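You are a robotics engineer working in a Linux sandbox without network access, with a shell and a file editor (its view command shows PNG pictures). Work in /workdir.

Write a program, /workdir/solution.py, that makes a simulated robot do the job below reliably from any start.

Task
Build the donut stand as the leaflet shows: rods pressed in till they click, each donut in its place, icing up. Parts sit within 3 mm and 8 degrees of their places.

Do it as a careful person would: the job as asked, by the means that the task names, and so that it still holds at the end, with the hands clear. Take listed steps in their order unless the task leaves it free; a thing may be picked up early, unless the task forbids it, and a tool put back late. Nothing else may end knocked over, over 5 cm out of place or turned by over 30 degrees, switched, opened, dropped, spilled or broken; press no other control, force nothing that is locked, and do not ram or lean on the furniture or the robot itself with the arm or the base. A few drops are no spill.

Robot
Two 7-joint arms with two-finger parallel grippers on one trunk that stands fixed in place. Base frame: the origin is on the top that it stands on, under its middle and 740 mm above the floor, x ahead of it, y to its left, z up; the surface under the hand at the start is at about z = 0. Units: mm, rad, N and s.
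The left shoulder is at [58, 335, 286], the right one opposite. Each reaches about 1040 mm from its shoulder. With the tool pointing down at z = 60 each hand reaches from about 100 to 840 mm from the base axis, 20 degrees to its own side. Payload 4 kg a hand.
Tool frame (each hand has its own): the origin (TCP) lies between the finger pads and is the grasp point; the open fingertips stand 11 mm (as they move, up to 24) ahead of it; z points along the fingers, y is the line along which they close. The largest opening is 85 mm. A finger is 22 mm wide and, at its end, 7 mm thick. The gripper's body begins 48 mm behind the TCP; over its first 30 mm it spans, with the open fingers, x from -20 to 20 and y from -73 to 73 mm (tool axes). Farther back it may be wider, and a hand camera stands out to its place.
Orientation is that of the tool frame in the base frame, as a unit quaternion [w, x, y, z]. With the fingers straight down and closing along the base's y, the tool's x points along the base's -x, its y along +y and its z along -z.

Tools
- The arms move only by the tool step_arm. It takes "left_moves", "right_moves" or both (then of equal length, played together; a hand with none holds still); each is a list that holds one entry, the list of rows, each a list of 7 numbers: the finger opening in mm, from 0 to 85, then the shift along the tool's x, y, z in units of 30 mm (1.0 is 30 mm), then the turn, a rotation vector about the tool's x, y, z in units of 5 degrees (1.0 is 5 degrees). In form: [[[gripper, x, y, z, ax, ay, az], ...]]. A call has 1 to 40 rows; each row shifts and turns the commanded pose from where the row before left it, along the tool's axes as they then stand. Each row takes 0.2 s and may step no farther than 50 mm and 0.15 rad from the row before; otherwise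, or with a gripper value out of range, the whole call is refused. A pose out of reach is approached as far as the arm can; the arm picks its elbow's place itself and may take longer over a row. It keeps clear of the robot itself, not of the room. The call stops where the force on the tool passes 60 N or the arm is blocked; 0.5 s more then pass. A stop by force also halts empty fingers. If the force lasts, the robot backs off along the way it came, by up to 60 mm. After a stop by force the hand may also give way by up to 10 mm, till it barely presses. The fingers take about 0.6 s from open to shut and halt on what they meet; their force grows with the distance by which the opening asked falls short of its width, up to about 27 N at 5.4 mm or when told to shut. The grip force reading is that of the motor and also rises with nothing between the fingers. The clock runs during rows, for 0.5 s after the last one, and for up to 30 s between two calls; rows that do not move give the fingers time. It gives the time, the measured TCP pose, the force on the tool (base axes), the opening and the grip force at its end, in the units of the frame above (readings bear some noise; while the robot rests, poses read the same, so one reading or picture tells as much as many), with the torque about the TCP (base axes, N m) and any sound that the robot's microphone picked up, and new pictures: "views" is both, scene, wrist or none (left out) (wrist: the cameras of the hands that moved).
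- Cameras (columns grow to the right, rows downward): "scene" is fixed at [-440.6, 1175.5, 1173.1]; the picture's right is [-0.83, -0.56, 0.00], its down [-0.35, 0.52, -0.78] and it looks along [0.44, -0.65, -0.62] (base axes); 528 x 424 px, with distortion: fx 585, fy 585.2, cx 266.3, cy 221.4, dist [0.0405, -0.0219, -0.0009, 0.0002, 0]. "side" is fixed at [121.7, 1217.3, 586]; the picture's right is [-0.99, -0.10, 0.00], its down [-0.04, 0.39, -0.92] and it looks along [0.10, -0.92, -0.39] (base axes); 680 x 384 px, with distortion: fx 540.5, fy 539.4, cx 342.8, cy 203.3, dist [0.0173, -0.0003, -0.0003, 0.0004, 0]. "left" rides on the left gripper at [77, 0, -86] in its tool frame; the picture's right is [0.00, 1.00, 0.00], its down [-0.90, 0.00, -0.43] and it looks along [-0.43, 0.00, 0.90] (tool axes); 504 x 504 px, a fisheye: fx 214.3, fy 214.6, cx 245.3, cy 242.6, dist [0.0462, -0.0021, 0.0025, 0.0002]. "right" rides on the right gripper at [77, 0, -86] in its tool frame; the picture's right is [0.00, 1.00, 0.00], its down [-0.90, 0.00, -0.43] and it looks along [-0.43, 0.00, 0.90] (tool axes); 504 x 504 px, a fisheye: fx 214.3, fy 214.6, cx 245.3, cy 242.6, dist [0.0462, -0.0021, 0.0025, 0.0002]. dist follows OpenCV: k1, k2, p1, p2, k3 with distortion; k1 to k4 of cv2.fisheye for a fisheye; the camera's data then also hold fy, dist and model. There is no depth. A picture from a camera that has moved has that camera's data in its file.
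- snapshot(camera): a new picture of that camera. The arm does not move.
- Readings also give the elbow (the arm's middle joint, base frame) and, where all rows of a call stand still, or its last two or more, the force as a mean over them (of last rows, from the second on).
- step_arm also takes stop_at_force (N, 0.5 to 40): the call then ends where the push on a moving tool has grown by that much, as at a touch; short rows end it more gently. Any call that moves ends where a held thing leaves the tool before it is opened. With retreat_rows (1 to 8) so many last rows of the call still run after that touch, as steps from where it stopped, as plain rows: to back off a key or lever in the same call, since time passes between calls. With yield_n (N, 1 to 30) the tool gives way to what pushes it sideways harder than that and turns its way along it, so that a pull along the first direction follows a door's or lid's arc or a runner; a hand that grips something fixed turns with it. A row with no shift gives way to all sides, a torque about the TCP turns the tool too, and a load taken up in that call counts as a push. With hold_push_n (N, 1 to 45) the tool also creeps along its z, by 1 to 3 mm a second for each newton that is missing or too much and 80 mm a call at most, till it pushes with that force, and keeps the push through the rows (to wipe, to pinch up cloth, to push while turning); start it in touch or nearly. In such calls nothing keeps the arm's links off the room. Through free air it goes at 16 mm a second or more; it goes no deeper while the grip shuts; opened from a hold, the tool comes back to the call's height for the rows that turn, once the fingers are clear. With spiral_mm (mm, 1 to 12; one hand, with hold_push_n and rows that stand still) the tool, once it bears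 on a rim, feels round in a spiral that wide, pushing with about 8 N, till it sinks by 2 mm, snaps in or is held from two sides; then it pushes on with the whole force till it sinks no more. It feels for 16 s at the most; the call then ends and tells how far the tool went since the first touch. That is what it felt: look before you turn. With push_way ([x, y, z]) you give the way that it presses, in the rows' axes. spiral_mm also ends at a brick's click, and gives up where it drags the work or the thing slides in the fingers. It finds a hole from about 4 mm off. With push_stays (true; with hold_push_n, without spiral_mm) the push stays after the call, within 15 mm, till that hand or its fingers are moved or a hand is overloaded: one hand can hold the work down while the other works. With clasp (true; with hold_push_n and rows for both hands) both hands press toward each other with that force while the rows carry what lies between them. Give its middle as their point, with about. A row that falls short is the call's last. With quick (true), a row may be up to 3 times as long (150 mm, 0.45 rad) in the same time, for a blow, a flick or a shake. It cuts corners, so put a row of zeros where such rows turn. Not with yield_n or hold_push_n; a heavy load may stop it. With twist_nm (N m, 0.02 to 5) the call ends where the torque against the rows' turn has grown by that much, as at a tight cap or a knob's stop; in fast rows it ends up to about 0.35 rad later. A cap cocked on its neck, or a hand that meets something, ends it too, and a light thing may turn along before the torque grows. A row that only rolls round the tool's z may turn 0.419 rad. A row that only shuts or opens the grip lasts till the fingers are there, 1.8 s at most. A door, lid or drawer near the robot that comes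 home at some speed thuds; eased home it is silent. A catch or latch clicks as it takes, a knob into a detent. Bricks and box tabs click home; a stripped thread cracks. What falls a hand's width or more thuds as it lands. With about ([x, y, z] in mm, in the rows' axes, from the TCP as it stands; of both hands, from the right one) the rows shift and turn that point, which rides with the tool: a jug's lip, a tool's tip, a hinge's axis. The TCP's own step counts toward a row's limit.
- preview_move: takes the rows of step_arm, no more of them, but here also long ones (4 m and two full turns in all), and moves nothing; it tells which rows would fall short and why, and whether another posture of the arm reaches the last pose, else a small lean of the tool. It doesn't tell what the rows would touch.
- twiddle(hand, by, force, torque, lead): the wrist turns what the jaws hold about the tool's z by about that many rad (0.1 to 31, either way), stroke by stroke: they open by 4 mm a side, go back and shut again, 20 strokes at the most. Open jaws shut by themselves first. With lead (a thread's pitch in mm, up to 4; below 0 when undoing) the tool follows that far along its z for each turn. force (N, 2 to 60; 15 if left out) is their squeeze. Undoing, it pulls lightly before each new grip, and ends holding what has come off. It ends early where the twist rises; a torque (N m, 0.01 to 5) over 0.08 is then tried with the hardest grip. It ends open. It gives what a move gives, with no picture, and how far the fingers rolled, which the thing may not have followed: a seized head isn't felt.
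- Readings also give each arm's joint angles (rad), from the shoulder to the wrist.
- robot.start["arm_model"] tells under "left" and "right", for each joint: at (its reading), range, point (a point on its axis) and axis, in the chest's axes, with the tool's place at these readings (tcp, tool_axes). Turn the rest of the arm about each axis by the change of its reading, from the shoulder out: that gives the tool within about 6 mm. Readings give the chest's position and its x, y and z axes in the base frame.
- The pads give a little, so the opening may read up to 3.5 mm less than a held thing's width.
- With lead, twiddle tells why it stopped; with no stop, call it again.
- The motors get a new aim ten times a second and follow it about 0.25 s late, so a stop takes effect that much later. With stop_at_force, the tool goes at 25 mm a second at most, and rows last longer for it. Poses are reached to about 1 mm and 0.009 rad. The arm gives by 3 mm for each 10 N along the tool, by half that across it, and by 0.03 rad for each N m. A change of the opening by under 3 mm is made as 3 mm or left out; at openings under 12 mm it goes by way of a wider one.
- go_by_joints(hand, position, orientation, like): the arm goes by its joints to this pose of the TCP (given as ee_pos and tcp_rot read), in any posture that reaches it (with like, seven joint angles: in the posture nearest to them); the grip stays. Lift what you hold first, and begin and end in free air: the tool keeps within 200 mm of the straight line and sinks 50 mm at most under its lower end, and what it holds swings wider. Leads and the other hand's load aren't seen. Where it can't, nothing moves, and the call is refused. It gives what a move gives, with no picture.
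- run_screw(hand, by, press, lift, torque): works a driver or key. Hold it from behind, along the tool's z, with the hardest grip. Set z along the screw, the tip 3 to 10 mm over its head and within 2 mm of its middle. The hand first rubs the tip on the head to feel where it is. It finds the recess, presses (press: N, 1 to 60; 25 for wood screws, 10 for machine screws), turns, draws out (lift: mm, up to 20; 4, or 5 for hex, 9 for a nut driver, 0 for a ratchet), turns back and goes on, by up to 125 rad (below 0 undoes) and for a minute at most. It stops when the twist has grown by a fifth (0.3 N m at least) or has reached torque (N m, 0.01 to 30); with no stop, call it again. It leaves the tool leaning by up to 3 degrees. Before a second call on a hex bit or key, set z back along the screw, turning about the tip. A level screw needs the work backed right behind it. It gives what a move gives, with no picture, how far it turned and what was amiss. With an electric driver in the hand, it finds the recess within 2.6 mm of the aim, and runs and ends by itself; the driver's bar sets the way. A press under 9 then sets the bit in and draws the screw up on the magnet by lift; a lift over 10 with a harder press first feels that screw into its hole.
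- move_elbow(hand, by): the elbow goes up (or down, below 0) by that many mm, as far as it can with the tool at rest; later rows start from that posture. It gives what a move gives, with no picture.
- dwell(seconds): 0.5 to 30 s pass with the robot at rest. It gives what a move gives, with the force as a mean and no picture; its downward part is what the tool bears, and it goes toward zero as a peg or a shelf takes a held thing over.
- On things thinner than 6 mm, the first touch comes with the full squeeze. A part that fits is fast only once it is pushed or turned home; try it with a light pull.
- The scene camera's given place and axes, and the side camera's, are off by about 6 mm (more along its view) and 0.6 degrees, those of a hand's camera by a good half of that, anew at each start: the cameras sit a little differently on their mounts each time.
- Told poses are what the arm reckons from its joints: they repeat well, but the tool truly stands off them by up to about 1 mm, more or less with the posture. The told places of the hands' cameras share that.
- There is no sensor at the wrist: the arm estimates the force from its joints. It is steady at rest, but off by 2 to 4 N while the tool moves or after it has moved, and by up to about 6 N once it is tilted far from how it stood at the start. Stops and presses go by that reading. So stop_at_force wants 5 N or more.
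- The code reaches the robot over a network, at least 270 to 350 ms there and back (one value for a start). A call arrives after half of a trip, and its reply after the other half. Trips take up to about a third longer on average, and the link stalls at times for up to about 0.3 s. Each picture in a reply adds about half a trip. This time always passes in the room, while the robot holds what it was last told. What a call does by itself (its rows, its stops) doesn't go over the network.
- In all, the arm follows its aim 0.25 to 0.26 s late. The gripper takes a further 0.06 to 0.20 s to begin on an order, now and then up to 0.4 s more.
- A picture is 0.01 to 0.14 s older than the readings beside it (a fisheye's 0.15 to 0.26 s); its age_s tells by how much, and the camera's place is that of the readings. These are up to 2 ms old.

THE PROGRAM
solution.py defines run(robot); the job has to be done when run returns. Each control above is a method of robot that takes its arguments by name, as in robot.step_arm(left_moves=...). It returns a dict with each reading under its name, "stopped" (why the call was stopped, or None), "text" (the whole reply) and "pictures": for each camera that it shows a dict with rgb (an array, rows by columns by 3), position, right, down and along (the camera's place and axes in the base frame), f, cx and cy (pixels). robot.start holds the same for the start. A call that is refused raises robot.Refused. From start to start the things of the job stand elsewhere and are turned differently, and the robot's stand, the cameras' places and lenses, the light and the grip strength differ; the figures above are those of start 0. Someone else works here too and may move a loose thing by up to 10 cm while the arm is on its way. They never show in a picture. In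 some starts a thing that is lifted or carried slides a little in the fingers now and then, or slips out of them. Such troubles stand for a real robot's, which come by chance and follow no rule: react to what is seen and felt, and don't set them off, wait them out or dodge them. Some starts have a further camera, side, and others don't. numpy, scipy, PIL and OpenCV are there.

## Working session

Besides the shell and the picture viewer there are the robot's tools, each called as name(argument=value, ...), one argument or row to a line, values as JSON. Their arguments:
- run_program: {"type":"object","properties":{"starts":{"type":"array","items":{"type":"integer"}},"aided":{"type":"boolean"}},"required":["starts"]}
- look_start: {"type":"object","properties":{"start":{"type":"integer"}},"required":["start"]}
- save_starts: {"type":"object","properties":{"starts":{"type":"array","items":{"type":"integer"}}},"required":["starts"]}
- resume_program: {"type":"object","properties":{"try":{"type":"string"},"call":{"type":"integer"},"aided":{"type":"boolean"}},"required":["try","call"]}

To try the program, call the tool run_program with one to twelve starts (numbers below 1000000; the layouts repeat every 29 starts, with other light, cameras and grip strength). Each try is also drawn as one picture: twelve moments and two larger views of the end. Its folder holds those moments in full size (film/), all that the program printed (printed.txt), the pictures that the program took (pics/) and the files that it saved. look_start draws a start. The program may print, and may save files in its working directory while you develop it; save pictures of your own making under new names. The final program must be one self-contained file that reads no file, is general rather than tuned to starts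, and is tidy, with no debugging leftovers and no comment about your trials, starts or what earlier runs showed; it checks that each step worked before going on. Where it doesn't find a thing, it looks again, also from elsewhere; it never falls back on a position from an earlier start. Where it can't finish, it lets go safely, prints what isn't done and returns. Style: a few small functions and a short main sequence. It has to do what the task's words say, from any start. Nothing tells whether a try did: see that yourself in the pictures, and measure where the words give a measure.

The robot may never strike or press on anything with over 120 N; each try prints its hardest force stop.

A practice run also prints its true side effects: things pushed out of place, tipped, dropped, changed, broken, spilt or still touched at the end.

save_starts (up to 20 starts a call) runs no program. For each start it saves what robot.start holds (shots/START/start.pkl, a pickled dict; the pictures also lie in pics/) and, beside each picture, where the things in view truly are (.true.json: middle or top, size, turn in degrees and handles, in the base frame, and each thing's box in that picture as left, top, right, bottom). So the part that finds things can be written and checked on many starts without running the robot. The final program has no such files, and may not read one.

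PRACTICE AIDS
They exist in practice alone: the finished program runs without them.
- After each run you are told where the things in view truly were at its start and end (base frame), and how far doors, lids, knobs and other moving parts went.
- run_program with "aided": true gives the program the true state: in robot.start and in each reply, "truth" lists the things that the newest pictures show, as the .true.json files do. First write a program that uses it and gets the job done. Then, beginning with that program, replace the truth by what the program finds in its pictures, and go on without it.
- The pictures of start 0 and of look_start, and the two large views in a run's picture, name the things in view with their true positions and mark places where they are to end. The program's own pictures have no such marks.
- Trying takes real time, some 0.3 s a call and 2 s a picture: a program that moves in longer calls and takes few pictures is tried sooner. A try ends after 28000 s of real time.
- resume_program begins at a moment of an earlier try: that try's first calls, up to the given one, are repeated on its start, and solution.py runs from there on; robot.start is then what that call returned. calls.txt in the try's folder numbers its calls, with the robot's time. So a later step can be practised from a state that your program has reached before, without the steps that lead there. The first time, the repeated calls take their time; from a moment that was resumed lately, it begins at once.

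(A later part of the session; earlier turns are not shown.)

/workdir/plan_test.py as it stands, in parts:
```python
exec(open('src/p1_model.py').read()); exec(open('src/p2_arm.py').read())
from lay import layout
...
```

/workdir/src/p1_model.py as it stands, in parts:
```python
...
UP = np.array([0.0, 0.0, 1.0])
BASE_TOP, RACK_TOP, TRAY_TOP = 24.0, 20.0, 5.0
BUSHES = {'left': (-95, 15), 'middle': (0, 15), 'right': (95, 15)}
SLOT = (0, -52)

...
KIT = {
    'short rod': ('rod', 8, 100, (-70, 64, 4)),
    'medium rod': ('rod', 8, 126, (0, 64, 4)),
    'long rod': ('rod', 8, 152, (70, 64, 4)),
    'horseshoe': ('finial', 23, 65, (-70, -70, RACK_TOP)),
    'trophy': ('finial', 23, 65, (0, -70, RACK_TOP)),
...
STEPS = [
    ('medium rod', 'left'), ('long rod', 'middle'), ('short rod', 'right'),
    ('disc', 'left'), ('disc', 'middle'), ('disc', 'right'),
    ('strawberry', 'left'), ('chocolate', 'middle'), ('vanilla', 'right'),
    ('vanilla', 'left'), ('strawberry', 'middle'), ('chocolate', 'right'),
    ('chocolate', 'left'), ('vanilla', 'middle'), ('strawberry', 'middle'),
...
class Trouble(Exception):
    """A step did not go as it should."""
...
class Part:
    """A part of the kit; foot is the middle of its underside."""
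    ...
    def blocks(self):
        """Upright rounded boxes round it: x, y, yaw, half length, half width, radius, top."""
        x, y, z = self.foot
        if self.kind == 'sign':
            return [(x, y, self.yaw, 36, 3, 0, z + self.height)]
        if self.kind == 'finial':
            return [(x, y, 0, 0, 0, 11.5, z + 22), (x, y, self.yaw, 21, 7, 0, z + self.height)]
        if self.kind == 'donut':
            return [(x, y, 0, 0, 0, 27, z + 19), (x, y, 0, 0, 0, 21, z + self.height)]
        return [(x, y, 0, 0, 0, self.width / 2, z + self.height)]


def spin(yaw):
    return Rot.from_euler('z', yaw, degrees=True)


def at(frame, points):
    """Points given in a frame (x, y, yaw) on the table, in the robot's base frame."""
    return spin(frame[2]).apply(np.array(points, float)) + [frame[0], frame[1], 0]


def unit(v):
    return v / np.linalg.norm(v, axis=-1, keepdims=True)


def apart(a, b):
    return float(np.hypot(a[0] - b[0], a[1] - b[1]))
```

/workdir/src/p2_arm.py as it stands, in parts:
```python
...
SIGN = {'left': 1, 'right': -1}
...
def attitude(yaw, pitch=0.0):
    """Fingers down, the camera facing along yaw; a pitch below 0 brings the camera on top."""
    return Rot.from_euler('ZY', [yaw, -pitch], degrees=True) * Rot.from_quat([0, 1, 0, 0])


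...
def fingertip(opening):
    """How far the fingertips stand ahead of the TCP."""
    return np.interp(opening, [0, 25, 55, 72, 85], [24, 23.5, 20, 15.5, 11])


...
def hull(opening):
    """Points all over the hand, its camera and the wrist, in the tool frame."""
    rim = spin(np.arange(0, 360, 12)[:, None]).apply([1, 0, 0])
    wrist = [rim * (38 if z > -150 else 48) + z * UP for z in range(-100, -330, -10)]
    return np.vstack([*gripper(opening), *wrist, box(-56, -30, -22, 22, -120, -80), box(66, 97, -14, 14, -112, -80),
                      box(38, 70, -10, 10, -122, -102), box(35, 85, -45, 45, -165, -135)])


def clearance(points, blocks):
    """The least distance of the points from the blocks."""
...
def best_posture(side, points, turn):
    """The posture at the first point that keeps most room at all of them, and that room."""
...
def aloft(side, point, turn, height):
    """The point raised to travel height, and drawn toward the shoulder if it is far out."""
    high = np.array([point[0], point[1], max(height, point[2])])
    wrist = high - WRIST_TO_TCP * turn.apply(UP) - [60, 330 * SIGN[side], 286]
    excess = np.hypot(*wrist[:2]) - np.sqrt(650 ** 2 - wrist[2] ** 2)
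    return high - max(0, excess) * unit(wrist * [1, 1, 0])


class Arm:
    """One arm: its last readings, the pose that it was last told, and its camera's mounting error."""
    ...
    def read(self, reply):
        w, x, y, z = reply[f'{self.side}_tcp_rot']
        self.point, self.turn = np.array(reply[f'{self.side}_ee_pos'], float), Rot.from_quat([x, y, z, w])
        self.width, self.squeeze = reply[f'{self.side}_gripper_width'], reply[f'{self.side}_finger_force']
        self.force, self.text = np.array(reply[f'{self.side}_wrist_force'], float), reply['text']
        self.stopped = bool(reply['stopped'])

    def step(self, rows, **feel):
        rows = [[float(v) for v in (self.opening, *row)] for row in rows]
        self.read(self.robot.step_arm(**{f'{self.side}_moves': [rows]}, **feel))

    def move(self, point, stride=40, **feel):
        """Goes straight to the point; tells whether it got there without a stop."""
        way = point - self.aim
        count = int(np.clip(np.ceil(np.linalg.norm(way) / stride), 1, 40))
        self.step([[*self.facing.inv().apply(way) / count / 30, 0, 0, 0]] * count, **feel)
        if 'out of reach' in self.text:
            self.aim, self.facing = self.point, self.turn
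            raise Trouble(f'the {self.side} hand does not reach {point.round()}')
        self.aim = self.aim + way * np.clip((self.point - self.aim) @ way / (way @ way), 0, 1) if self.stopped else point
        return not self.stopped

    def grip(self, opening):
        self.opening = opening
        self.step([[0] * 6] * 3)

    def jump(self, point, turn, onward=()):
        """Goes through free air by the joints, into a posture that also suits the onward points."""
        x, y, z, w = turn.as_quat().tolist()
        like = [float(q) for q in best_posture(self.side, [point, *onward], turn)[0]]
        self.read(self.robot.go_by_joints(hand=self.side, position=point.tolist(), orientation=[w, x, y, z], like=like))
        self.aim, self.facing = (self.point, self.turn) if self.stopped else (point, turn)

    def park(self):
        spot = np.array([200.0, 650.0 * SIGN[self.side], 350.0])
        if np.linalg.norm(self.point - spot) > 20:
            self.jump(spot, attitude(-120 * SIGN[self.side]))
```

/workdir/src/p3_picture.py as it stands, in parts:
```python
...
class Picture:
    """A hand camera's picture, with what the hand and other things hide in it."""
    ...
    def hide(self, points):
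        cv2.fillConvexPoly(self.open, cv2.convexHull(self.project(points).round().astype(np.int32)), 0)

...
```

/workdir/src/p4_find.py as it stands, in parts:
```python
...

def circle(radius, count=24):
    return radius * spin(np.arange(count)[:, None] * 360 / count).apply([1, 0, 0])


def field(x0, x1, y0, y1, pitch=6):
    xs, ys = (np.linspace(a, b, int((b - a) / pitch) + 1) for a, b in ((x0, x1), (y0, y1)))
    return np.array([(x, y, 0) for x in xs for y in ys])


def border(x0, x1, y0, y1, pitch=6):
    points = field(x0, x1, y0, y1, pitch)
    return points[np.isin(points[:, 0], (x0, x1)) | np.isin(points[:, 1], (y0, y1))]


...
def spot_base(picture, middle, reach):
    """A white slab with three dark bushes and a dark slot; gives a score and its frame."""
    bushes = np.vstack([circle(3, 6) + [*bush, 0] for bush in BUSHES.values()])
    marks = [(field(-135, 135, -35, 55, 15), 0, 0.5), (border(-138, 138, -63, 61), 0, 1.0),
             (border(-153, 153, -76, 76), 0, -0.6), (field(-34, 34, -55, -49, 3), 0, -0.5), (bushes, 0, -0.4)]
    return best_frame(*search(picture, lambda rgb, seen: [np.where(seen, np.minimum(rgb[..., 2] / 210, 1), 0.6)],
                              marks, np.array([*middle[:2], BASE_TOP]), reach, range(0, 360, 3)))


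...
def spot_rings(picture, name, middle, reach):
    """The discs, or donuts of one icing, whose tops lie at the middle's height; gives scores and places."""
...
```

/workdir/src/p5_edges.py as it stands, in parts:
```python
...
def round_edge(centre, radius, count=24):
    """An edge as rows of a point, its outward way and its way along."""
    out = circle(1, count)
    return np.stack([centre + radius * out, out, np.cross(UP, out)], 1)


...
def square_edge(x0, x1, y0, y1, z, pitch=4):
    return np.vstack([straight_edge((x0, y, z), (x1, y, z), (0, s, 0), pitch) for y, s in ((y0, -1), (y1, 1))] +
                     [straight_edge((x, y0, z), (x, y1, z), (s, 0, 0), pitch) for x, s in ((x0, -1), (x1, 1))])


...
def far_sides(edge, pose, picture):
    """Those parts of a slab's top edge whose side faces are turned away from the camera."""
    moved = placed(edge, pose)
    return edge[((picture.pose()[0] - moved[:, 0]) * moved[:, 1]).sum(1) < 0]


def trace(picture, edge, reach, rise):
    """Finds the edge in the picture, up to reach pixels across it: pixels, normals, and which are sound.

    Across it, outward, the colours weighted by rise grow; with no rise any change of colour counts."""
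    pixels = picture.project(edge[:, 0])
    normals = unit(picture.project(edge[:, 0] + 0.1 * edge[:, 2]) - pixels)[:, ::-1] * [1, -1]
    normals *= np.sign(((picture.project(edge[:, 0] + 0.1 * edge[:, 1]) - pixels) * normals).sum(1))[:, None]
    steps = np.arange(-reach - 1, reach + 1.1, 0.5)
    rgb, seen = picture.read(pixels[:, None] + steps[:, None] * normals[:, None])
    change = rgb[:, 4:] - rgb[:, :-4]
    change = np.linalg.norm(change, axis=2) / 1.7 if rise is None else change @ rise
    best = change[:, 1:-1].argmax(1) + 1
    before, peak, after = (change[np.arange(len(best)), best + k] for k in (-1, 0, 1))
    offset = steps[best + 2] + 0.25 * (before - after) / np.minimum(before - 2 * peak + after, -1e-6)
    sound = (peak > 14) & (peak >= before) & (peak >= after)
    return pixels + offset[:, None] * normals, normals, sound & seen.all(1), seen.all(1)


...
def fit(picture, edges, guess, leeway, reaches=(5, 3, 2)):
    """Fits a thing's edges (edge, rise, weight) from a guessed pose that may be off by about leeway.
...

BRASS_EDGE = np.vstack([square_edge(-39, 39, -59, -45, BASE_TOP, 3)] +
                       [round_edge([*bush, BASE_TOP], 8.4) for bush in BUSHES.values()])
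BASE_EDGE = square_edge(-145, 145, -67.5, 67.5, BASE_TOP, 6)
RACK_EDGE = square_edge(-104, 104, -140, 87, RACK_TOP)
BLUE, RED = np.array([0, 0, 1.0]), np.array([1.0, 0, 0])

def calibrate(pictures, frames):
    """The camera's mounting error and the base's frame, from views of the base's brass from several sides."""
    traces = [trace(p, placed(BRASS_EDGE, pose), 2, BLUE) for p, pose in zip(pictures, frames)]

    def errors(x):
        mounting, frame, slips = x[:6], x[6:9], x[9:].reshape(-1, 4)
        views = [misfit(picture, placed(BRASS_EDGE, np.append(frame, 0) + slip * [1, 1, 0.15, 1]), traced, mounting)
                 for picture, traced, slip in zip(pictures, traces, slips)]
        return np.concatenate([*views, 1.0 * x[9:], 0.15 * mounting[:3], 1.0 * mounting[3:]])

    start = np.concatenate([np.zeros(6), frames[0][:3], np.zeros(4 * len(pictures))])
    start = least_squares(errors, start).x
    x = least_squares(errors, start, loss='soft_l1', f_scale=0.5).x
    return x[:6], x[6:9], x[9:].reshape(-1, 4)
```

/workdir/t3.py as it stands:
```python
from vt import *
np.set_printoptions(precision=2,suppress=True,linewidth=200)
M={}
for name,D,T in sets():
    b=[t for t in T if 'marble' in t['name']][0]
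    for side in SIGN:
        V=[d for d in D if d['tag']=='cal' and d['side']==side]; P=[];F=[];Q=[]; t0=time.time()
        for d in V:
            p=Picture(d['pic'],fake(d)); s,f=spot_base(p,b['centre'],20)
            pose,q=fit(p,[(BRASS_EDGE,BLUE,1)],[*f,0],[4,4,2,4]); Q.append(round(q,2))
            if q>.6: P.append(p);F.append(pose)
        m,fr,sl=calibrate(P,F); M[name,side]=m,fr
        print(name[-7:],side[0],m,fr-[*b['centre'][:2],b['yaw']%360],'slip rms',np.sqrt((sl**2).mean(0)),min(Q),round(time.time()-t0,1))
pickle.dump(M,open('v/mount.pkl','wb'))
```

```bash
cd /workdir
python3 - <<'E'
import re
def sub(f,a,b):
    s=open(f).read(); assert a in s,(f,a); open(f,'w').write(s.replace(a,b))
m='src/p1_model.py'
sub(m,"(-95, 15), 'middle': (0, 15), 'right': (95, 15)}\nSLOT = (0, -52)","(-95, 16), 'middle': (0, 16), 'right': (95, 16)}\nSLOT = (0, -51.1)")
sub(m,'''        return [(x, y, 0, 0, 0, self.width / 2, z + self.height)]
''','''        return [(x, y, 0, 0, 0, self.width / 2, z + self.height)]

    def shells(self):
        """Point sets whose convex hulls hold it."""
        for x, y, yaw, length, width, radius, top in self.blocks():
            rim = circle(radius + 2, 12) + np.sign(circle(1, 12)) * [length, width, 0]
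            yield at((x, y, yaw), [*(rim + self.foot[2] * UP), *(rim + top * UP)])
''')
sub(m,'''def unit(v):''','''def circle(radius, count=24):
    return radius * spin((np.arange(count)[:, None] + 0.5) * 360 / count).apply([1, 0, 0])


def unit(v):''')
s=open('src/p4_find.py').read(); a=s.index('def circle'); b=s.index('def field'); open('src/p4_find.py','w').write(s[:a]+s[b:])
sub('src/p4_find.py',"field(-34, 34, -55, -49, 3)","field(-34, 34, -54, -48, 3)")
sub('src/p4_find.py',"border(-138, 138, -63, 61)","border(-138, 138, -62, 61)")
sub('src/p2_arm.py',"""    rim = spin(np.arange(0, 360, 12)[:, None]).apply([1, 0, 0])
    wrist = [rim * (38 if z > -150 else 48) + z * UP""","""    wrist = [circle(38 if z > -150 else 48, 30) + z * UP""")
e='src/p5_edges.py'
sub(e,"square_edge(-39, 39, -59, -45, BASE_TOP, 3)","square_edge(-38.7, 38.7, SLOT[1] - 6.7, SLOT[1] + 6.7, BASE_TOP, 3)")
sub(e,"BASE_TOP], 8.4)","BASE_TOP], 8.3)")
sub(e,"(-145, 145, -67.5, 67.5, BASE_TOP, 6)","(-144.2, 144.2, -66.85, 66.85, BASE_TOP, 6)")
sub(e,"(-104, 104, -140, 87, RACK_TOP)","(-104.3, 104.3, -138.7, 89.2, RACK_TOP)")
sub(e,"BLUE, RED = np.array([0, 0, 1.0]), np.array([1.0, 0, 0])","RED, GREEN, BLUE = np.eye(3)")
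sub(e,"def trace(",'''def outline(part, picture):
    """The edge of a round part as the camera sees it, in the part's own frame."""
    edge = round_edge([0, 0, 0], 1, 48)
    out, sight = edge[:, 1], unit(part.foot - picture.pose()[0])
    normal = unit(out - UP * (out @ sight / sight[2])[:, None])
    if part.kind == 'donut':
        bulge = np.array([10.5, 10.5, 13])
        edge[:, 0] = 16 * out + 13 * UP + unit(normal * bulge) * bulge
    else:
        edge[:, 0] = part.width / 2 * out + UP * min(part.height, 22) * (normal[:, 2:] > 0)
    edge[:, 1] = normal
    return edge


def trace(''')
sub(e,"    return x[:6], x[6:9], x[9:].reshape(-1, 4)","    return x[:6], x[6:9]")
a='src/p2_arm.py'
s=open(a).read(); i=s.index('    def jump'); j=s.index('    def park')
s=s[:i]+'''    def ease(self, point, **feel):
        """Moves to a point below, making up for how far the hand now stands beside its aim."""
        return self.move(point - (self.point - self.aim) * [1, 1, 0], 10, **feel)

    def swing(self, point, turn, onward=()):
        """Goes through free air by the joints, into a posture that also suits the onward points."""
        x, y, z, w = turn.as_quat().tolist()
        like = [float(q) for q in best_posture(self.side, [point, *onward], turn)[0]]
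        try:
            self.read(self.robot.go_by_joints(hand=self.side, position=point.tolist(), orientation=[w, x, y, z],
                                              like=like))
        except self.robot.Refused:
            return False
        self.aim, self.facing = (self.point, self.turn) if self.stopped else (point, turn)
        return True

    def jump(self, point, turn, onward=()):
        """Swings to a pose, if need be by way of one high in front of the shoulder."""
        front = np.array([380.0, 260.0 * SIGN[self.side], 380.0])
        if not (self.swing(point, turn, onward) or self.swing(front, attitude(180)) and self.swing(point, turn, onward)):
            raise Trouble(f'the {self.side} arm finds no way to {point.round()}')

    def look(self):
        return Picture(self.robot.snapshot(camera=self.side)['pictures'][self.side], self)

'''+s[j:]
s=s.replace('''        way = point - self.aim
''','''        way = point - self.aim
        if np.linalg.norm(way) < 0.05:
            return True
''')
open(a,'w').write(s)
E
cat > src/p6_plan.py <<'E'
# ---------------------------------------------------------------- choosing how to take and set a part

ROBOT_BLOCKS = [(0, 0, 0, 0, 0, 58, 80), (-20, 0, 0, 95, 34, 0, 110), (-100, 0, 0, 100, 0, 25, 2000),
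                (60, 330, 0, 0, 0, 56, 400), (60, -330, 0, 0, 0, 56, 400)]
ALL_ROUND = tuple(range(0, 360, 20))


@dataclass
class Grasp:
    """A way to hold a part. The offset leads from its foot to the TCP, with x along the camera's heading."""
    pitch: float
    offset: np.ndarray
    width: float
    slack: float
    headings: tuple = ALL_ROUND
    cost: float = 0.0


@dataclass
class Approach:
    """A vertical way down to a part or its place: from top by clear to low."""
    cost: float
    heading: float
    turn: Rot
    top: np.ndarray
    clear: np.ndarray
    low: np.ndarray


def tip_offset(pitch, width, above, along=0.0):
    """The offset that brings the pads' lowest corners so far above the part's foot."""
    lean = np.radians(abs(pitch))
    return np.array([along - pitch / 7, 0, above + fingertip(width) * np.cos(lean) + 11 * np.sin(lean)])


def grasps(part):
    if part.kind == 'rod':
        return [Grasp(p, part.height * UP - attitude(0, p).apply([-0.6 * p, 0, -43]), 8, 16, cost=abs(p) / 20)
                for p in (0, -10, 10, -20, 20)]
    if part.kind == 'finial':
        return [Grasp(p, tip_offset(p, 23, 4), 23, 14, (0, 180), abs(p) / 50) for p in (0, -12, 12, -24, 24, -34)]
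    if part.kind == 'sign':
        faces = [Grasp(p, tip_offset(p, 6, 25, -np.sign(p) * end), 6, 10, (0, 180))
                 for p, end in ((14, 29), (20, 29), (20, 22), (26, 22)) for p in (p, -p)]
        return faces + [Grasp(p, tip_offset(p, 72, 26), 72, 13, (90, 270)) for p in (12, 20, 30, -38)]
    above = 2 if part.kind == 'disc' else 5
    return [Grasp(p, tip_offset(p, part.width, above), part.width, 13, cost=cost)
            for p, cost in ((-36, 0), (-28, 0.1), (0, 0.2), (-15, 0.3))]


def gap_at(point, turn, opening, blocks):
    """How far the hand stays from the blocks and from the leaflet that leans at the back of the bench."""
    points = point + turn.apply(hull(opening))
    leaflet = 0.85 * (435 + 0.6 * points[:, 2] - points[:, 0])
    return min(clearance(points, blocks), leaflet[points[:, 2] < 275].min(initial=100))


def approach(side, part, grasp, heading, blocks):
    """The approach to the part from a heading, or None where the arm or the hand has no room."""
    turn, low = attitude(part.yaw + heading, grasp.pitch), part.foot + spin(part.yaw + heading).apply(grasp.offset)
    tops = [(apart(block, low), block[6]) for block in blocks if block[6] < 300] + [(0, part.foot[2] + part.height)]
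    clear = low + UP * max(60, max(top for distance, top in tops if distance < 130) + 15 - part.foot[2])
    top = aloft(side, clear, turn, max(160, *(top for _, top in tops)) + 60 + grasp.offset[2])
    room = best_posture(side, [top, clear, low], turn)[1]
    gap = gap_at(low, turn, min(85, grasp.width + grasp.slack), blocks) if room > -0.04 else 0
    return Approach(6 / (gap + 1) + 0.15 / (room + 0.1), heading, turn, top, clear, low) if gap > 1.5 else None


def let_go_early(goal, grasp, rod):
    """How far above its place a ring must be let go, so that the rod does not reach the hand."""
    points = grasp.offset + attitude(0, grasp.pitch).apply(hull(grasp.width))
    roof = points[np.hypot(points[:, 0], points[:, 1]) < 8, 2].min(initial=500)
    return max(0.0, rod.foot[2] + rod.height + 6 - roof - goal.foot[2])


def setting(side, goal, grasp, built, blocks, headings):
    """The approaches to a part's place."""
    rods = [part for part in built if part.kind == 'rod' and apart(part.foot, goal.foot) < 10]
    early = let_go_early(goal, grasp, rods[0]) if goal.kind in ('disc', 'donut') else 0
    raised = Part(goal.name, goal.foot + early * UP, goal.yaw)
    ways = [way for heading in headings if (way := approach(side, raised, grasp, heading, blocks))]
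    for way in ways:
        way.cost += early / 25
    return ways


def turning_cost(part, taken, set_down):
    """Finials must keep their front; the sign reads the same from both sides."""
    return 0 if taken == set_down else {'finial': np.inf, 'sign': 3}.get(part.kind, 0)


E
cat > src/p7_job.py <<'E'
# ---------------------------------------------------------------- the bench


class Bench:
    """What is known of the bench: the base, the rack, the loose parts and those that are built in."""

    def __init__(self, robot):
        self.arms = {side: Arm(robot, side) for side in SIGN}
        self.base = self.rack = self.busy = None
        self.loose, self.built, self.fences = [], [], []

    def use(self, side):
        """Gives the arm, with the other out of its way."""
        if self.busy != side:
            self.arms['left' if side == 'right' else 'right'].park()
        self.busy = side
        return self.arms[side]

    def blocks(self, without=None):
        parts = [part for part in self.loose + self.built if part is not without]
        return ROBOT_BLOCKS + self.fences + [block for part in parts for block in part.blocks()]

    def look(self, arm, without=None, held=None):
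        """A picture in which what the parts hide is marked."""
        picture = arm.look()
        for part in self.loose + self.built + ([held] if held else []):
            for shell in part.shells() if part is not without else ():
                picture.hide(shell)
        return picture

    def goal(self, name, place):
        """The part as it is to sit."""
        kind = KIT[name][0]
        foot = at(self.base, [*BUSHES.get(place, SLOT), SEAT.get(kind, BASE_TOP)])
        pile = [part for part in self.built if apart(part.foot, foot) < 10]
        if kind == 'finial':
            foot[2] = pile[0].foot[2] + pile[0].height - CAP_DEPTH
        elif kind in ('disc', 'donut'):
            foot[2] += sum(part.height for part in pile[1:])
        return Part(name, foot, self.base[2])

    def move_frame(self, which, frame, riders):
        """Takes a new frame for the base or the rack; what stands on it goes along."""
        old = getattr(self, which)
        for part in riders:
            part.foot = at(frame, spin(-old[2]).apply(part.foot - [old[0], old[1], 0]))
            part.yaw += frame[2] - old[2]
        setattr(self, which, np.array(frame[:3]))


def calibration_views(bench, side):
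    """Poses above the base from well spread headings, as pairs of a high and a low point."""
    middle, chosen = at(bench.base, [0, 0, BASE_TOP]), []
    for pitch, count in ((0, 3), (-30, 2)):
        views = []
        for yaw in range(0, 360, 15):
            turn = attitude(yaw, pitch)
            low = aloft(side, middle - turn.apply([50, 0, 110]), turn, 0)
            high = aloft(side, low, turn, 250)
            if (turn.inv().apply(middle - low)[0] > 20 and best_posture(side, [high, low], turn)[1] > 0.1
                    and min(gap_at(p, turn, 85, bench.blocks()) for p in (low, (low + high) / 2)) > 20):
                views.append((yaw, turn, high, low))
        chosen += max(itertools.combinations(views, min(count, len(views))), key=lambda group: min(
            (abs((a[0] - b[0] + 180) % 360 - 180) for a, b in itertools.combinations(group, 2)), default=0))
    return chosen


def calibrate_arm(bench, side):
    arm, pictures, poses = bench.use(side), [], []
    for _, turn, high, low in calibration_views(bench, side):
        if not arm.swing(high, turn, [low]):
            continue
        for point in ([high, low] if not pictures else [low]):
            arm.move(point)
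            picture = arm.look()
            frame = spot_base(picture, bench.base, 120)[1]
            pose, share = fit(picture, [(BRASS_EDGE, BLUE, 1)], [*frame, 0], [4, 4, 2, 4])
            if share > 0.6:
                pictures.append(picture)
                poses.append(pose)
        arm.move(high)
    if len(pictures) < 3:
        raise Trouble(f'the {side} camera does not see the base well')
    arm.mounting[:], bench.base = calibrate(pictures, poses)


def ring_parts(pictures, name, count):
    """The clearest discs or donuts of a kind, each as seen from nearest above."""
    floor, top = (RACK_TOP, 31) if name == 'disc' else (TRAY_TOP, 26)
    found = []
    for picture in pictures:
        camera = picture.pose()[0]
        found += [(score - apart(place, camera) / 1500, place) for score, place in
                  spot_rings(picture, name, np.array([270, camera[1], top]), 300)]
    parts = []
    for score, place in sorted(found, key=lambda f: -f[0]):
        if all(apart(place, part.foot) > 40 for part in parts):
            parts.append(Part(name, np.array([*place[:2], floor])))
    return parts[:count]


def survey(bench):
    """Finds everything from high above and calibrates both cameras on the base."""
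    for arm in bench.arms.values():
        arm.move(aloft(arm.side, arm.aim, arm.facing, 300))
    pictures = []
    for side, y in (('right', -620), ('right', -200), ('left', 220)):
        bench.use(side).jump(np.array([330.0, y, 330.0]), attitude(180))
        pictures.append(bench.arms[side].look())

    def clearest(spot):
        return max((spot(p, [270, p.pose()[0][1]], 260) for p in pictures), key=lambda found: found[0])[1]

    def take_stock():
        bench.rack = clearest(spot_rack)
        bench.loose = [Part(name, at(bench.rack, place), bench.rack[2]) for name, (*_, place) in KIT.items() if place]
        for name in ('disc', 'chocolate', 'strawberry', 'vanilla'):
            bench.loose += ring_parts(pictures, name, 3)
        left = max(part.foot[1] for part in bench.loose)
        right = at(bench.rack, RACK_EDGE[:, 0])[:, 1].min()
        bench.fences = [(300, left + 295, 0, 500, 200, 0, 100), (300, right - 230, 0, 500, 200, 0, 70)]

    bench.base = clearest(spot_base)
    take_stock()
    for side in ('left', 'right'):
        calibrate_arm(bench, side)
    take_stock()


# ---------------------------------------------------------------- taking a part


@dataclass
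class Load:
    """A part in a hand; its foot lies at inside, in the tool frame."""
    arm: Arm
    part: Part
    grasp: Grasp
    heading: float
    inside: np.ndarray

    def now(self):
        """The part where it is just now."""
        yaw = np.degrees(np.arctan2(*self.arm.turn.apply([0, 1, 0])[1::-1])) - 90 - self.heading
        return Part(self.part.name, self.arm.point + self.arm.turn.apply(self.inside), yaw)

    def tcp(self, foot):
        return foot - self.arm.facing.apply(self.inside)


def choose(bench, name, place):
    """The part, arm, grasp and approach that leave most room both at the part and at its place."""
    goal, options = bench.goal(name, place), []
    for side, grasp in itertools.product(SIGN, grasps(goal)):
        settings = setting(side, goal, grasp, bench.built, bench.blocks(), grasp.headings)
        for part in [part for part in bench.loose if part.name == name and settings]:
            blocks = bench.blocks(part)
            for way in filter(None, (approach(side, part, grasp, heading, blocks) for heading in grasp.headings)):
                onward = min(s.cost + turning_cost(part, way.heading, s.heading) for s in settings)
                options.append((way.cost + onward + grasp.cost + 0.3 * (side != bench.busy), part, side, grasp, way))
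    options = [option for option in options if option[0] < np.inf]
    if not options:
        raise Trouble(f'no hand has room to bring the {name}')
    return min(options, key=lambda option: option[0])[1:]


def measure_rack(bench, picture):
    guess = [*bench.rack, 0]
    pose, share = fit(picture, [(far_sides(RACK_EDGE, guess, picture), BLUE, 1)], guess, [4, 4, 2, 0.5], (7, 4, 2))
    note('rack', pose - guess, share)
    if share < 0.5:
        raise Trouble('the rack is not where it was')
    bench.move_frame('rack', pose, [part for part in bench.loose if KIT[part.name][3]])


def measure_ring(picture, part, reach):
    """Where a disc or donut is, within reach of where it is thought to be; None if it is not there."""
    found = spot_rings(picture, part.name, part.foot + UP * min(part.height, 21), reach)
    if not found:
        return None
    guess = Part(part.name, np.array([*found[0][1][:2], part.foot[2]]))
    pose, share = fit(picture, [(outline(guess, picture), None, 1)], [*guess.foot[:2], 0, guess.foot[2]],
                      [2, 2, 0.01, 0.3], (4, 2))
    note('ring', found[0][0], guess.foot - part.foot, pose[[0, 1, 3]] - part.foot, share)
    return np.array([*pose[:2], part.foot[2]]) if share > 0.4 else guess.foot


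def take(bench, name, place):
    part, side, grasp, way = choose(bench, name, place)
    note('take', name, side, grasp.pitch, grasp.width, way.heading, way.cost)
    arm = bench.use(side)
    arm.grip(min(85, grasp.width + grasp.slack))
    arm.jump(way.top, way.turn, [way.clear, way.low])
    arm.move(way.clear)
    arm.move(way.low + 70 * UP)
    picture = bench.look(arm, without=None if KIT[name][3] else part)
    if KIT[name][3]:
        measure_rack(bench, picture)
        arm.face(attitude(part.yaw + way.heading, grasp.pitch))
    elif (foot := measure_ring(picture, part, 25)) is not None:
        part.foot = foot
    else:
        raise Trouble(f'the {name} is not where it was')
    low = part.foot + spin(part.yaw + way.heading).apply(grasp.offset)
    arm.move(low + 55 * UP)
    arm.move(low + 40 * UP)
    if not arm.ease(low, stop_at_force=8):
        raise Trouble(f'the fingers met something on the way to the {name}')
    arm.grip(49 if part.kind == 'donut' else 0)
    note('grip', arm.width, arm.squeeze, arm.point - low)
    if abs(arm.width - grasp.width + 2) > 5:
        raise Trouble(f'the fingers missed the {name}')
    load = Load(arm, part, grasp, way.heading, arm.turn.inv().apply(part.foot - arm.point))
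    load.inside -= np.array([0, load.inside[1], 0])
    bench.loose.remove(part)
    arm.move(low + 25 * UP, 8)
    arm.move(low + way.clear - way.low)
    arm.move(way.top)
    return load


# ---------------------------------------------------------------- setting a part


def measure_base(bench, picture):
    guess = [*bench.base, 0]
    edges = [(BRASS_EDGE, BLUE, 1), (far_sides(BASE_EDGE, guess, picture), -(RED + GREEN + BLUE) / 3, 0.7)]
    pose, share = fit(picture, edges, guess, [2, 2, 0.5, 1], (4, 2))
    note('base', pose - guess, share)
    if share < 0.4:
        raise Trouble('the base is not where it was')
    bench.move_frame('base', pose, bench.built)


def thread(load, mouth, depth):
    """Lowers the part's foot through the mouth by depth, feeling for the hole if it lands on the rim."""
    arm = load.arm
    arm.move(load.tcp(mouth + 14 * UP))
    arm.move(load.tcp(mouth + 6 * UP), 8)
    end = load.tcp(mouth - depth * UP)
    if not arm.ease(end, stop_at_force=6) and load.now().foot[2] > mouth[2] - 3 and load.part.kind != 'donut':
        note('rim', load.now().foot - mouth, arm.force)
        arm.step([[0] * 6] * 3, hold_push_n=10, spiral_mm=4, push_way=arm.facing.inv().apply(-UP).tolist())
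        arm.aim = arm.point
        if load.now().foot[2] < mouth[2] - 1.5:
            arm.move(np.array([*arm.aim[:2], min(end[2], arm.aim[2])]), 10, stop_at_force=6)
    note('threaded', load.now().foot - mouth, depth, arm.force)
    return mouth[2] - load.now().foot[2]


def press_home(arm):
    """Presses a rod down, a little harder each time, till it clicks."""
    for _ in range(9):
        if 'snap' in arm.text or arm.force[2] > 50:
            break
        arm.move(arm.aim - 3 * UP)
    note('pressed', arm.point, arm.force)
    if 'snap' not in arm.text:
        raise Trouble('the rod did not click')


def set_down(bench, load, place):
    arm, part, grasp = load.arm, load.part, load.grasp
    ways = setting(arm.side, bench.goal(part.name, place), grasp, bench.built, bench.blocks(), grasp.headings)
    way = min(ways, key=lambda way: way.cost + turning_cost(part, load.heading, way.heading))
    note('set', place, way.heading, way.cost)
    load.heading = way.heading
    goal = bench.goal(part.name, place)
    early = way.low[2] - grasp.offset[2] - goal.foot[2]
    rods = [rod for rod in bench.built if rod.kind == 'rod' and apart(rod.foot, goal.foot) < 10]
    level = rods[0].foot[2] + rods[0].height if rods else BASE_TOP
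    arm.jump(way.top, way.turn, [way.clear, way.low])
    arm.move(way.clear)
    arm.move(load.tcp(np.array([*goal.foot[:2], level + (20 if rods else 45)])))
    picture = bench.look(arm)
    if part.kind in ('disc', 'donut'):
        foot = measure_ring(picture, load.now(), 12)
        if foot is not None:
            load.inside = arm.turn.inv().apply(foot - arm.point)
    for shell in load.now().shells():
        picture.hide(shell)
    measure_base(bench, picture)
    goal = bench.goal(part.name, place)
    arm.face(attitude(goal.yaw + way.heading, grasp.pitch))
    depth = level - goal.foot[2] - early + {'rod': 2, 'disc': -0.5, 'donut': -1.5, 'finial': 3, 'sign': 3}[part.kind]
    if thread(load, np.array([*goal.foot[:2], level]), depth) < 6:
        raise Trouble(f'the {part.name} does not go in')
    if part.kind == 'rod':
        press_home(arm)
        arm.move(arm.point)
    arm.grip(min(85, grasp.width + grasp.slack))
    bench.built.append(goal)
    arm.move(arm.aim + 15 * UP, 8)
    arm.move(np.array([*arm.aim[:2], way.clear[2]]))
    arm.look()
    arm.move(way.top)


def run(robot):
    bench = Bench(robot)
    try:
        survey(bench)
        for name, place in STEPS:
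            set_down(bench, take(bench, name, place), place)
    except Trouble as trouble:
        print('Not finished:', trouble)
        return
    for arm in bench.arms.values():
        arm.park()
E
python3 - <<'E'
def sub(f,a,b):
    s=open(f).read(); assert a in s,(f,a); open(f,'w').write(s.replace(a,b))
sub('/workdir/src/p1_model.py',"SLOT = (0, -51.1)\n","SLOT = (0, -51.1)\nSEAT = {'rod': 8.0, 'sign': 6.0}\nCAP_DEPTH = 19.0\n")
sub('/workdir/src/p2_arm.py',"    def grip(self",'''    def face(self, turn):
        """Turns the tool a little, on the spot."""
        way = (self.facing.inv() * turn).as_rotvec(degrees=True)
        count = int(np.linalg.norm(way) / 8) + 1
        self.step([[0, 0, 0, *way / count / 5]] * count)
        self.facing = turn

    def grip(self''')
E
cat > src/dbg.py <<'E'


import pickle as _pk, traceback as _tb
_LOG=open('log.txt','w'); _DATA=[]; _S={'n':0,'t':0,'bench':None}
_SKIP=('chest','ee_pos','tcp_rot','wrist_force','ft_torque','gripper_width','finger_force','time_s','elbow','joint angles','joints allow','mean force')
def _f(a):
    if isinstance(a,(np.ndarray,list,tuple)): return '['+' '.join(_f(x) for x in a)+']'
    return f'{a:.2f}' if isinstance(a,(float,np.floating)) else str(a)
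def note(*a): _LOG.write(f"#{_S['n']} t{_S['t']:.0f} "+' '.join(_f(x) for x in a)+'\n'); _LOG.flush()
class _Spy:
    def __init__(s,r): s.r=r; s.start=r.start; s.Refused=r.Refused
    def __getattr__(s,k):
        def call(**kw):
            try: rep=getattr(s.r,k)(**kw)
            except s.Refused as e: _S['n']+=1; note('REFUSED',k,e); raise
            _S['n']+=1; _S['t']=rep.get('time_s',_S['t']); _S['truth']=rep.get('truth')
            if k!='snapshot':
                x=' | '.join(l for l in rep['text'].split('\n') if l.strip() and not any(q in l for q in _SKIP))
                side=kw.get('hand') or ('left' if 'left_moves' in kw else 'right')
                if k!='preview_move': note(' .',k[:4],side[0],rep[side+'_ee_pos'],'F',rep[side+'_wrist_force'],'w',rep[side+'_gripper_width'],rep[side+'_finger_force'],x[:400])
            return rep
        return call
_look=Arm.look
def _spy_look(arm):
    p=_look(arm); b=_S['bench']
    _DATA.append(dict(n=_S['n'],side=arm.side,pic=p.shot,point=arm.point,turn=arm.turn.as_quat(),width=arm.width,mounting=arm.mounting.copy(),truth=_S['truth'],base=b.base,rack=b.rack,
        loose=[(q.name,q.foot.copy(),q.yaw) for q in b.loose],built=[(q.name,q.foot.copy(),q.yaw) for q in b.built],step=_S.get('step')))
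    note('picture',len(_DATA)-1)
    return p
Arm.look=_spy_look
_init=Bench.__init__
def _spy_init(b,r): _init(b,r); _S['bench']=b
Bench.__init__=_spy_init
_run=run
def run(robot):
    try: _run(_Spy(robot))
    except Exception: print(_tb.format_exc()[-900:])
    finally: _pk.dump(_DATA,open('data.pkl','wb'))
E
cat > build.sh <<'E'
#!/bin/bash
cd /workdir; cat src/p[0-9]_*.py > solution.py; [ "$1" = final ] || cat src/dbg.py >> solution.py; python3 -m py_compile solution.py
E
chmod +x build.sh; ./build.sh
```

```text
(no output)
```

run_program(
  starts=[0],
  aided=true,
)

```text
start 0: the program ran to its end; ended at 230 s after 82 calls; force stops 0; side effects: none; picture: runs/012_start0/film.png
truly, at the start (base frame, mm): marble base middle [279.0, 38.0, 12.0], turned -113.0 degrees; oak disc middle [269.0, -210.0, 26.0], turned -70.0 degrees; strawberry ring donut middle [320.0, 414.0, 18.0], turned -129.0 degrees; vanilla ring donut middle [399.0, 414.0, 18.0], turned -82.0 degrees; chocolate ring donut middle [241.0, 414.0, 18.0], turned -35.0 degrees; horseshoe finial middle [205.0, -238.0, 52.0], turned -70.0 degrees; oak disc middle [294.0, -281.0, 26.0], turned -70.0 degrees; chocolate ring donut middle [241.0, 335.0, 18.0], turned 153.0 degrees; strawberry ring donut middle [320.0, 335.0, 18.0], turned -160.0 degrees; vanilla ring donut middle [399.0, 335.0, 18.0], turned -113.0 degrees; strawberry ring donut middle [320.0, 256.0, 18.0], turned -66.0 degrees; trophy finial middle [228.0, -304.0, 51.0], turned -70.0 degrees; oak disc middle [319.0, -351.0, 26.0], turned -70.0 degrees; vanilla ring donut middle [399.0, 256.0, 18.0], turned 122.0 degrees; chocolate ring donut middle [241.0, 256.0, 18.0], turned 169.0 degrees; rose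 finial middle [252.0, -370.0, 51.0], turned -70.0 degrees
truly, at the end (base frame, mm): marble base middle [279.0, 38.0, 12.0], turned -113.0 degrees; oak disc middle [269.0, -210.0, 26.0], turned -70.0 degrees; strawberry ring donut middle [320.0, 414.0, 18.0], turned -129.0 degrees; vanilla ring donut middle [399.0, 414.0, 18.0], turned -82.0 degrees; chocolate ring donut middle [241.0, 414.0, 18.0], turned -35.0 degrees; horseshoe finial middle [205.0, -238.0, 52.0], turned -70.0 degrees; oak disc middle [294.0, -281.0, 26.0], turned -70.0 degrees; chocolate ring donut middle [241.0, 335.0, 18.0], turned 153.0 degrees; strawberry ring donut middle [320.0, 335.0, 18.0], turned -160.0 degrees; vanilla ring donut middle [399.0, 335.0, 18.0], turned -113.0 degrees; strawberry ring donut middle [320.0, 256.0, 18.0], turned -66.0 degrees; trophy finial middle [228.0, -304.0, 51.0], turned -70.0 degrees; oak disc middle [319.0, -351.0, 26.0], turned -70.0 degrees; vanilla ring donut middle [399.0, 256.0, 18.0], turned 122.0 degrees; chocolate ring donut middle [241.0, 256.0, 18.0], turned 169.0 degrees; rose finial middle [252.0, -370.0, 51.0], turned -70.0 degrees
Not finished: the rod did not click
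```

```bash
cd /workdir && tail -n 40 runs/012_start0/log.txt | cut -c1-400 && wc -l src/*.py
```

```text
#50 t179  . step r [305.10 -55.70 94.70] F [-2.20 -1.40 1.50] w 85.20 0.00 
#51 t179 picture 14
#52 t182  . step r [305.00 -55.50 249.30] F [-1.20 -1.20 0.00] w 85.20 0.00 
#52 t182 take medium rod right 0 8 40 0.69
#53 t186  . step r [305.00 -55.50 249.30] F [-1.10 -1.10 0.10] w 24.40 0.10 
#54 t191  . go_b r [358.00 -259.60 303.00] F [-1.00 0.20 1.70] w 24.40 0.10 
#55 t193  . step r [358.10 -259.40 254.30] F [-1.30 -0.70 1.90] w 24.40 0.00 
#56 t195  . step r [357.60 -259.60 157.10] F [-1.00 -0.70 1.90] w 24.40 0.20 
#57 t195 picture 15
#57 t195 rack [-3.83 -0.75 1.68 0.01] 1.00
#58 t196  . step r [357.50 -259.70 157.40] F [0.50 -0.50 0.90] w 24.40 0.10 
#59 t198  . step r [353.80 -258.90 142.00] F [0.40 -1.90 2.10] w 24.40 0.00 
#60 t199  . step r [353.40 -258.80 126.60] F [-0.10 -1.70 0.80] w 24.40 0.10 
#61 t201  . step r [352.80 -259.00 86.90] F [-0.80 0.20 2.70] w 24.40 0.00 
#62 t203  . step r [353.60 -258.60 87.30] F [-0.70 0.10 1.40] w 8.00 27.10 
#62 t203 grip 8.00 27.10 [0.17 0.24 0.30]
#63 t205  . step r [354.10 -259.10 112.00] F [-0.80 -1.40 -0.80] w 8.00 26.90 
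#64 t206  . step r [353.10 -258.80 235.70] F [-1.40 -1.20 0.40] w 0.00 19.00 stopped in row 4 (right hand): the held thing left the tool; the commanded pose is now the measured one
#65 t207  . step r [357.70 -259.90 303.00] F [0.60 -0.10 -0.40] w 0.00 19.00 
#65 t207 set left 20 0.34
#66 t213  . go_b r [329.90 119.30 302.50] F [-0.40 -1.50 1.70] w 0.00 19.70 
#67 t214  . step r [330.90 118.70 232.00] F [-0.70 0.60 0.90] w 0.00 19.10 
#68 t215  . step r [330.40 119.00 153.00] F [-0.50 -1.90 1.10] w 0.00 19.20 
#69 t215 picture 16
#69 t215 base [0.15 -0.17 -0.02 0.32] 0.97
#70 t217  . step r [330.10 118.60 152.70] F [0.30 -0.90 1.10] w 0.00 19.30 
#71 t218  . step r [330.10 118.60 121.00] F [-0.90 -2.20 0.00] w 0.00 18.90 
#72 t219  . step r [330.30 119.30 113.50] F [-0.40 -1.30 1.10] w 0.00 18.90 
#73 t221  . step r [330.40 118.50 89.10] F [0.20 -0.50 2.90] w 0.00 19.80 
#73 t221 threaded [0.60 -0.22 -18.20] 18.00 [0.20 -0.50 2.90]
#74 t222  . step r [330.30 118.00 86.40] F [-1.30 -0.70 3.30] w 0.00 19.20 
#75 t223  . step r [329.90 118.00 83.10] F [0.20 -0.80 2.30] w 0.00 19.50 
#76 t224  . step r [330.20 118.10 80.10] F [-0.60 -0.20 1.10] w 0.00 19.30 
#77 t225  . step r [330.20 118.40 76.90] F [-1.20 -0.60 2.50] w 0.00 19.00 
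#78 t226  . step r [330.30 118.10 74.10] F [0.00 -0.80 2.20] w 0.00 18.90 
#79 t227  . step r [330.50 118.50 71.40] F [-0.30 -0.30 1.30] w 0.00 19.00 
#80 t228  . step r [330.40 118.40 67.80] F [-0.30 -0.60 1.30] w 0.00 19.60 
#81 t229  . step r [330.50 118.70 65.10] F [-0.70 -0.70 3.20] w 0.00 18.70 
#82 t230  . step r [330.60 118.70 61.90] F [-1.40 -0.60 3.30] w 0.00 19.00 
#82 t230 pressed [330.60 118.70 61.90] [-1.40 -0.60 3.30]
   38 src/dbg.py
   98 src/p1_model.py
  168 src/p2_arm.py
   48 src/p3_picture.py
   78 src/p4_find.py
  113 src/p5_edges.py
   91 src/p6_plan.py
  309 src/p7_job.py
  943 total
```

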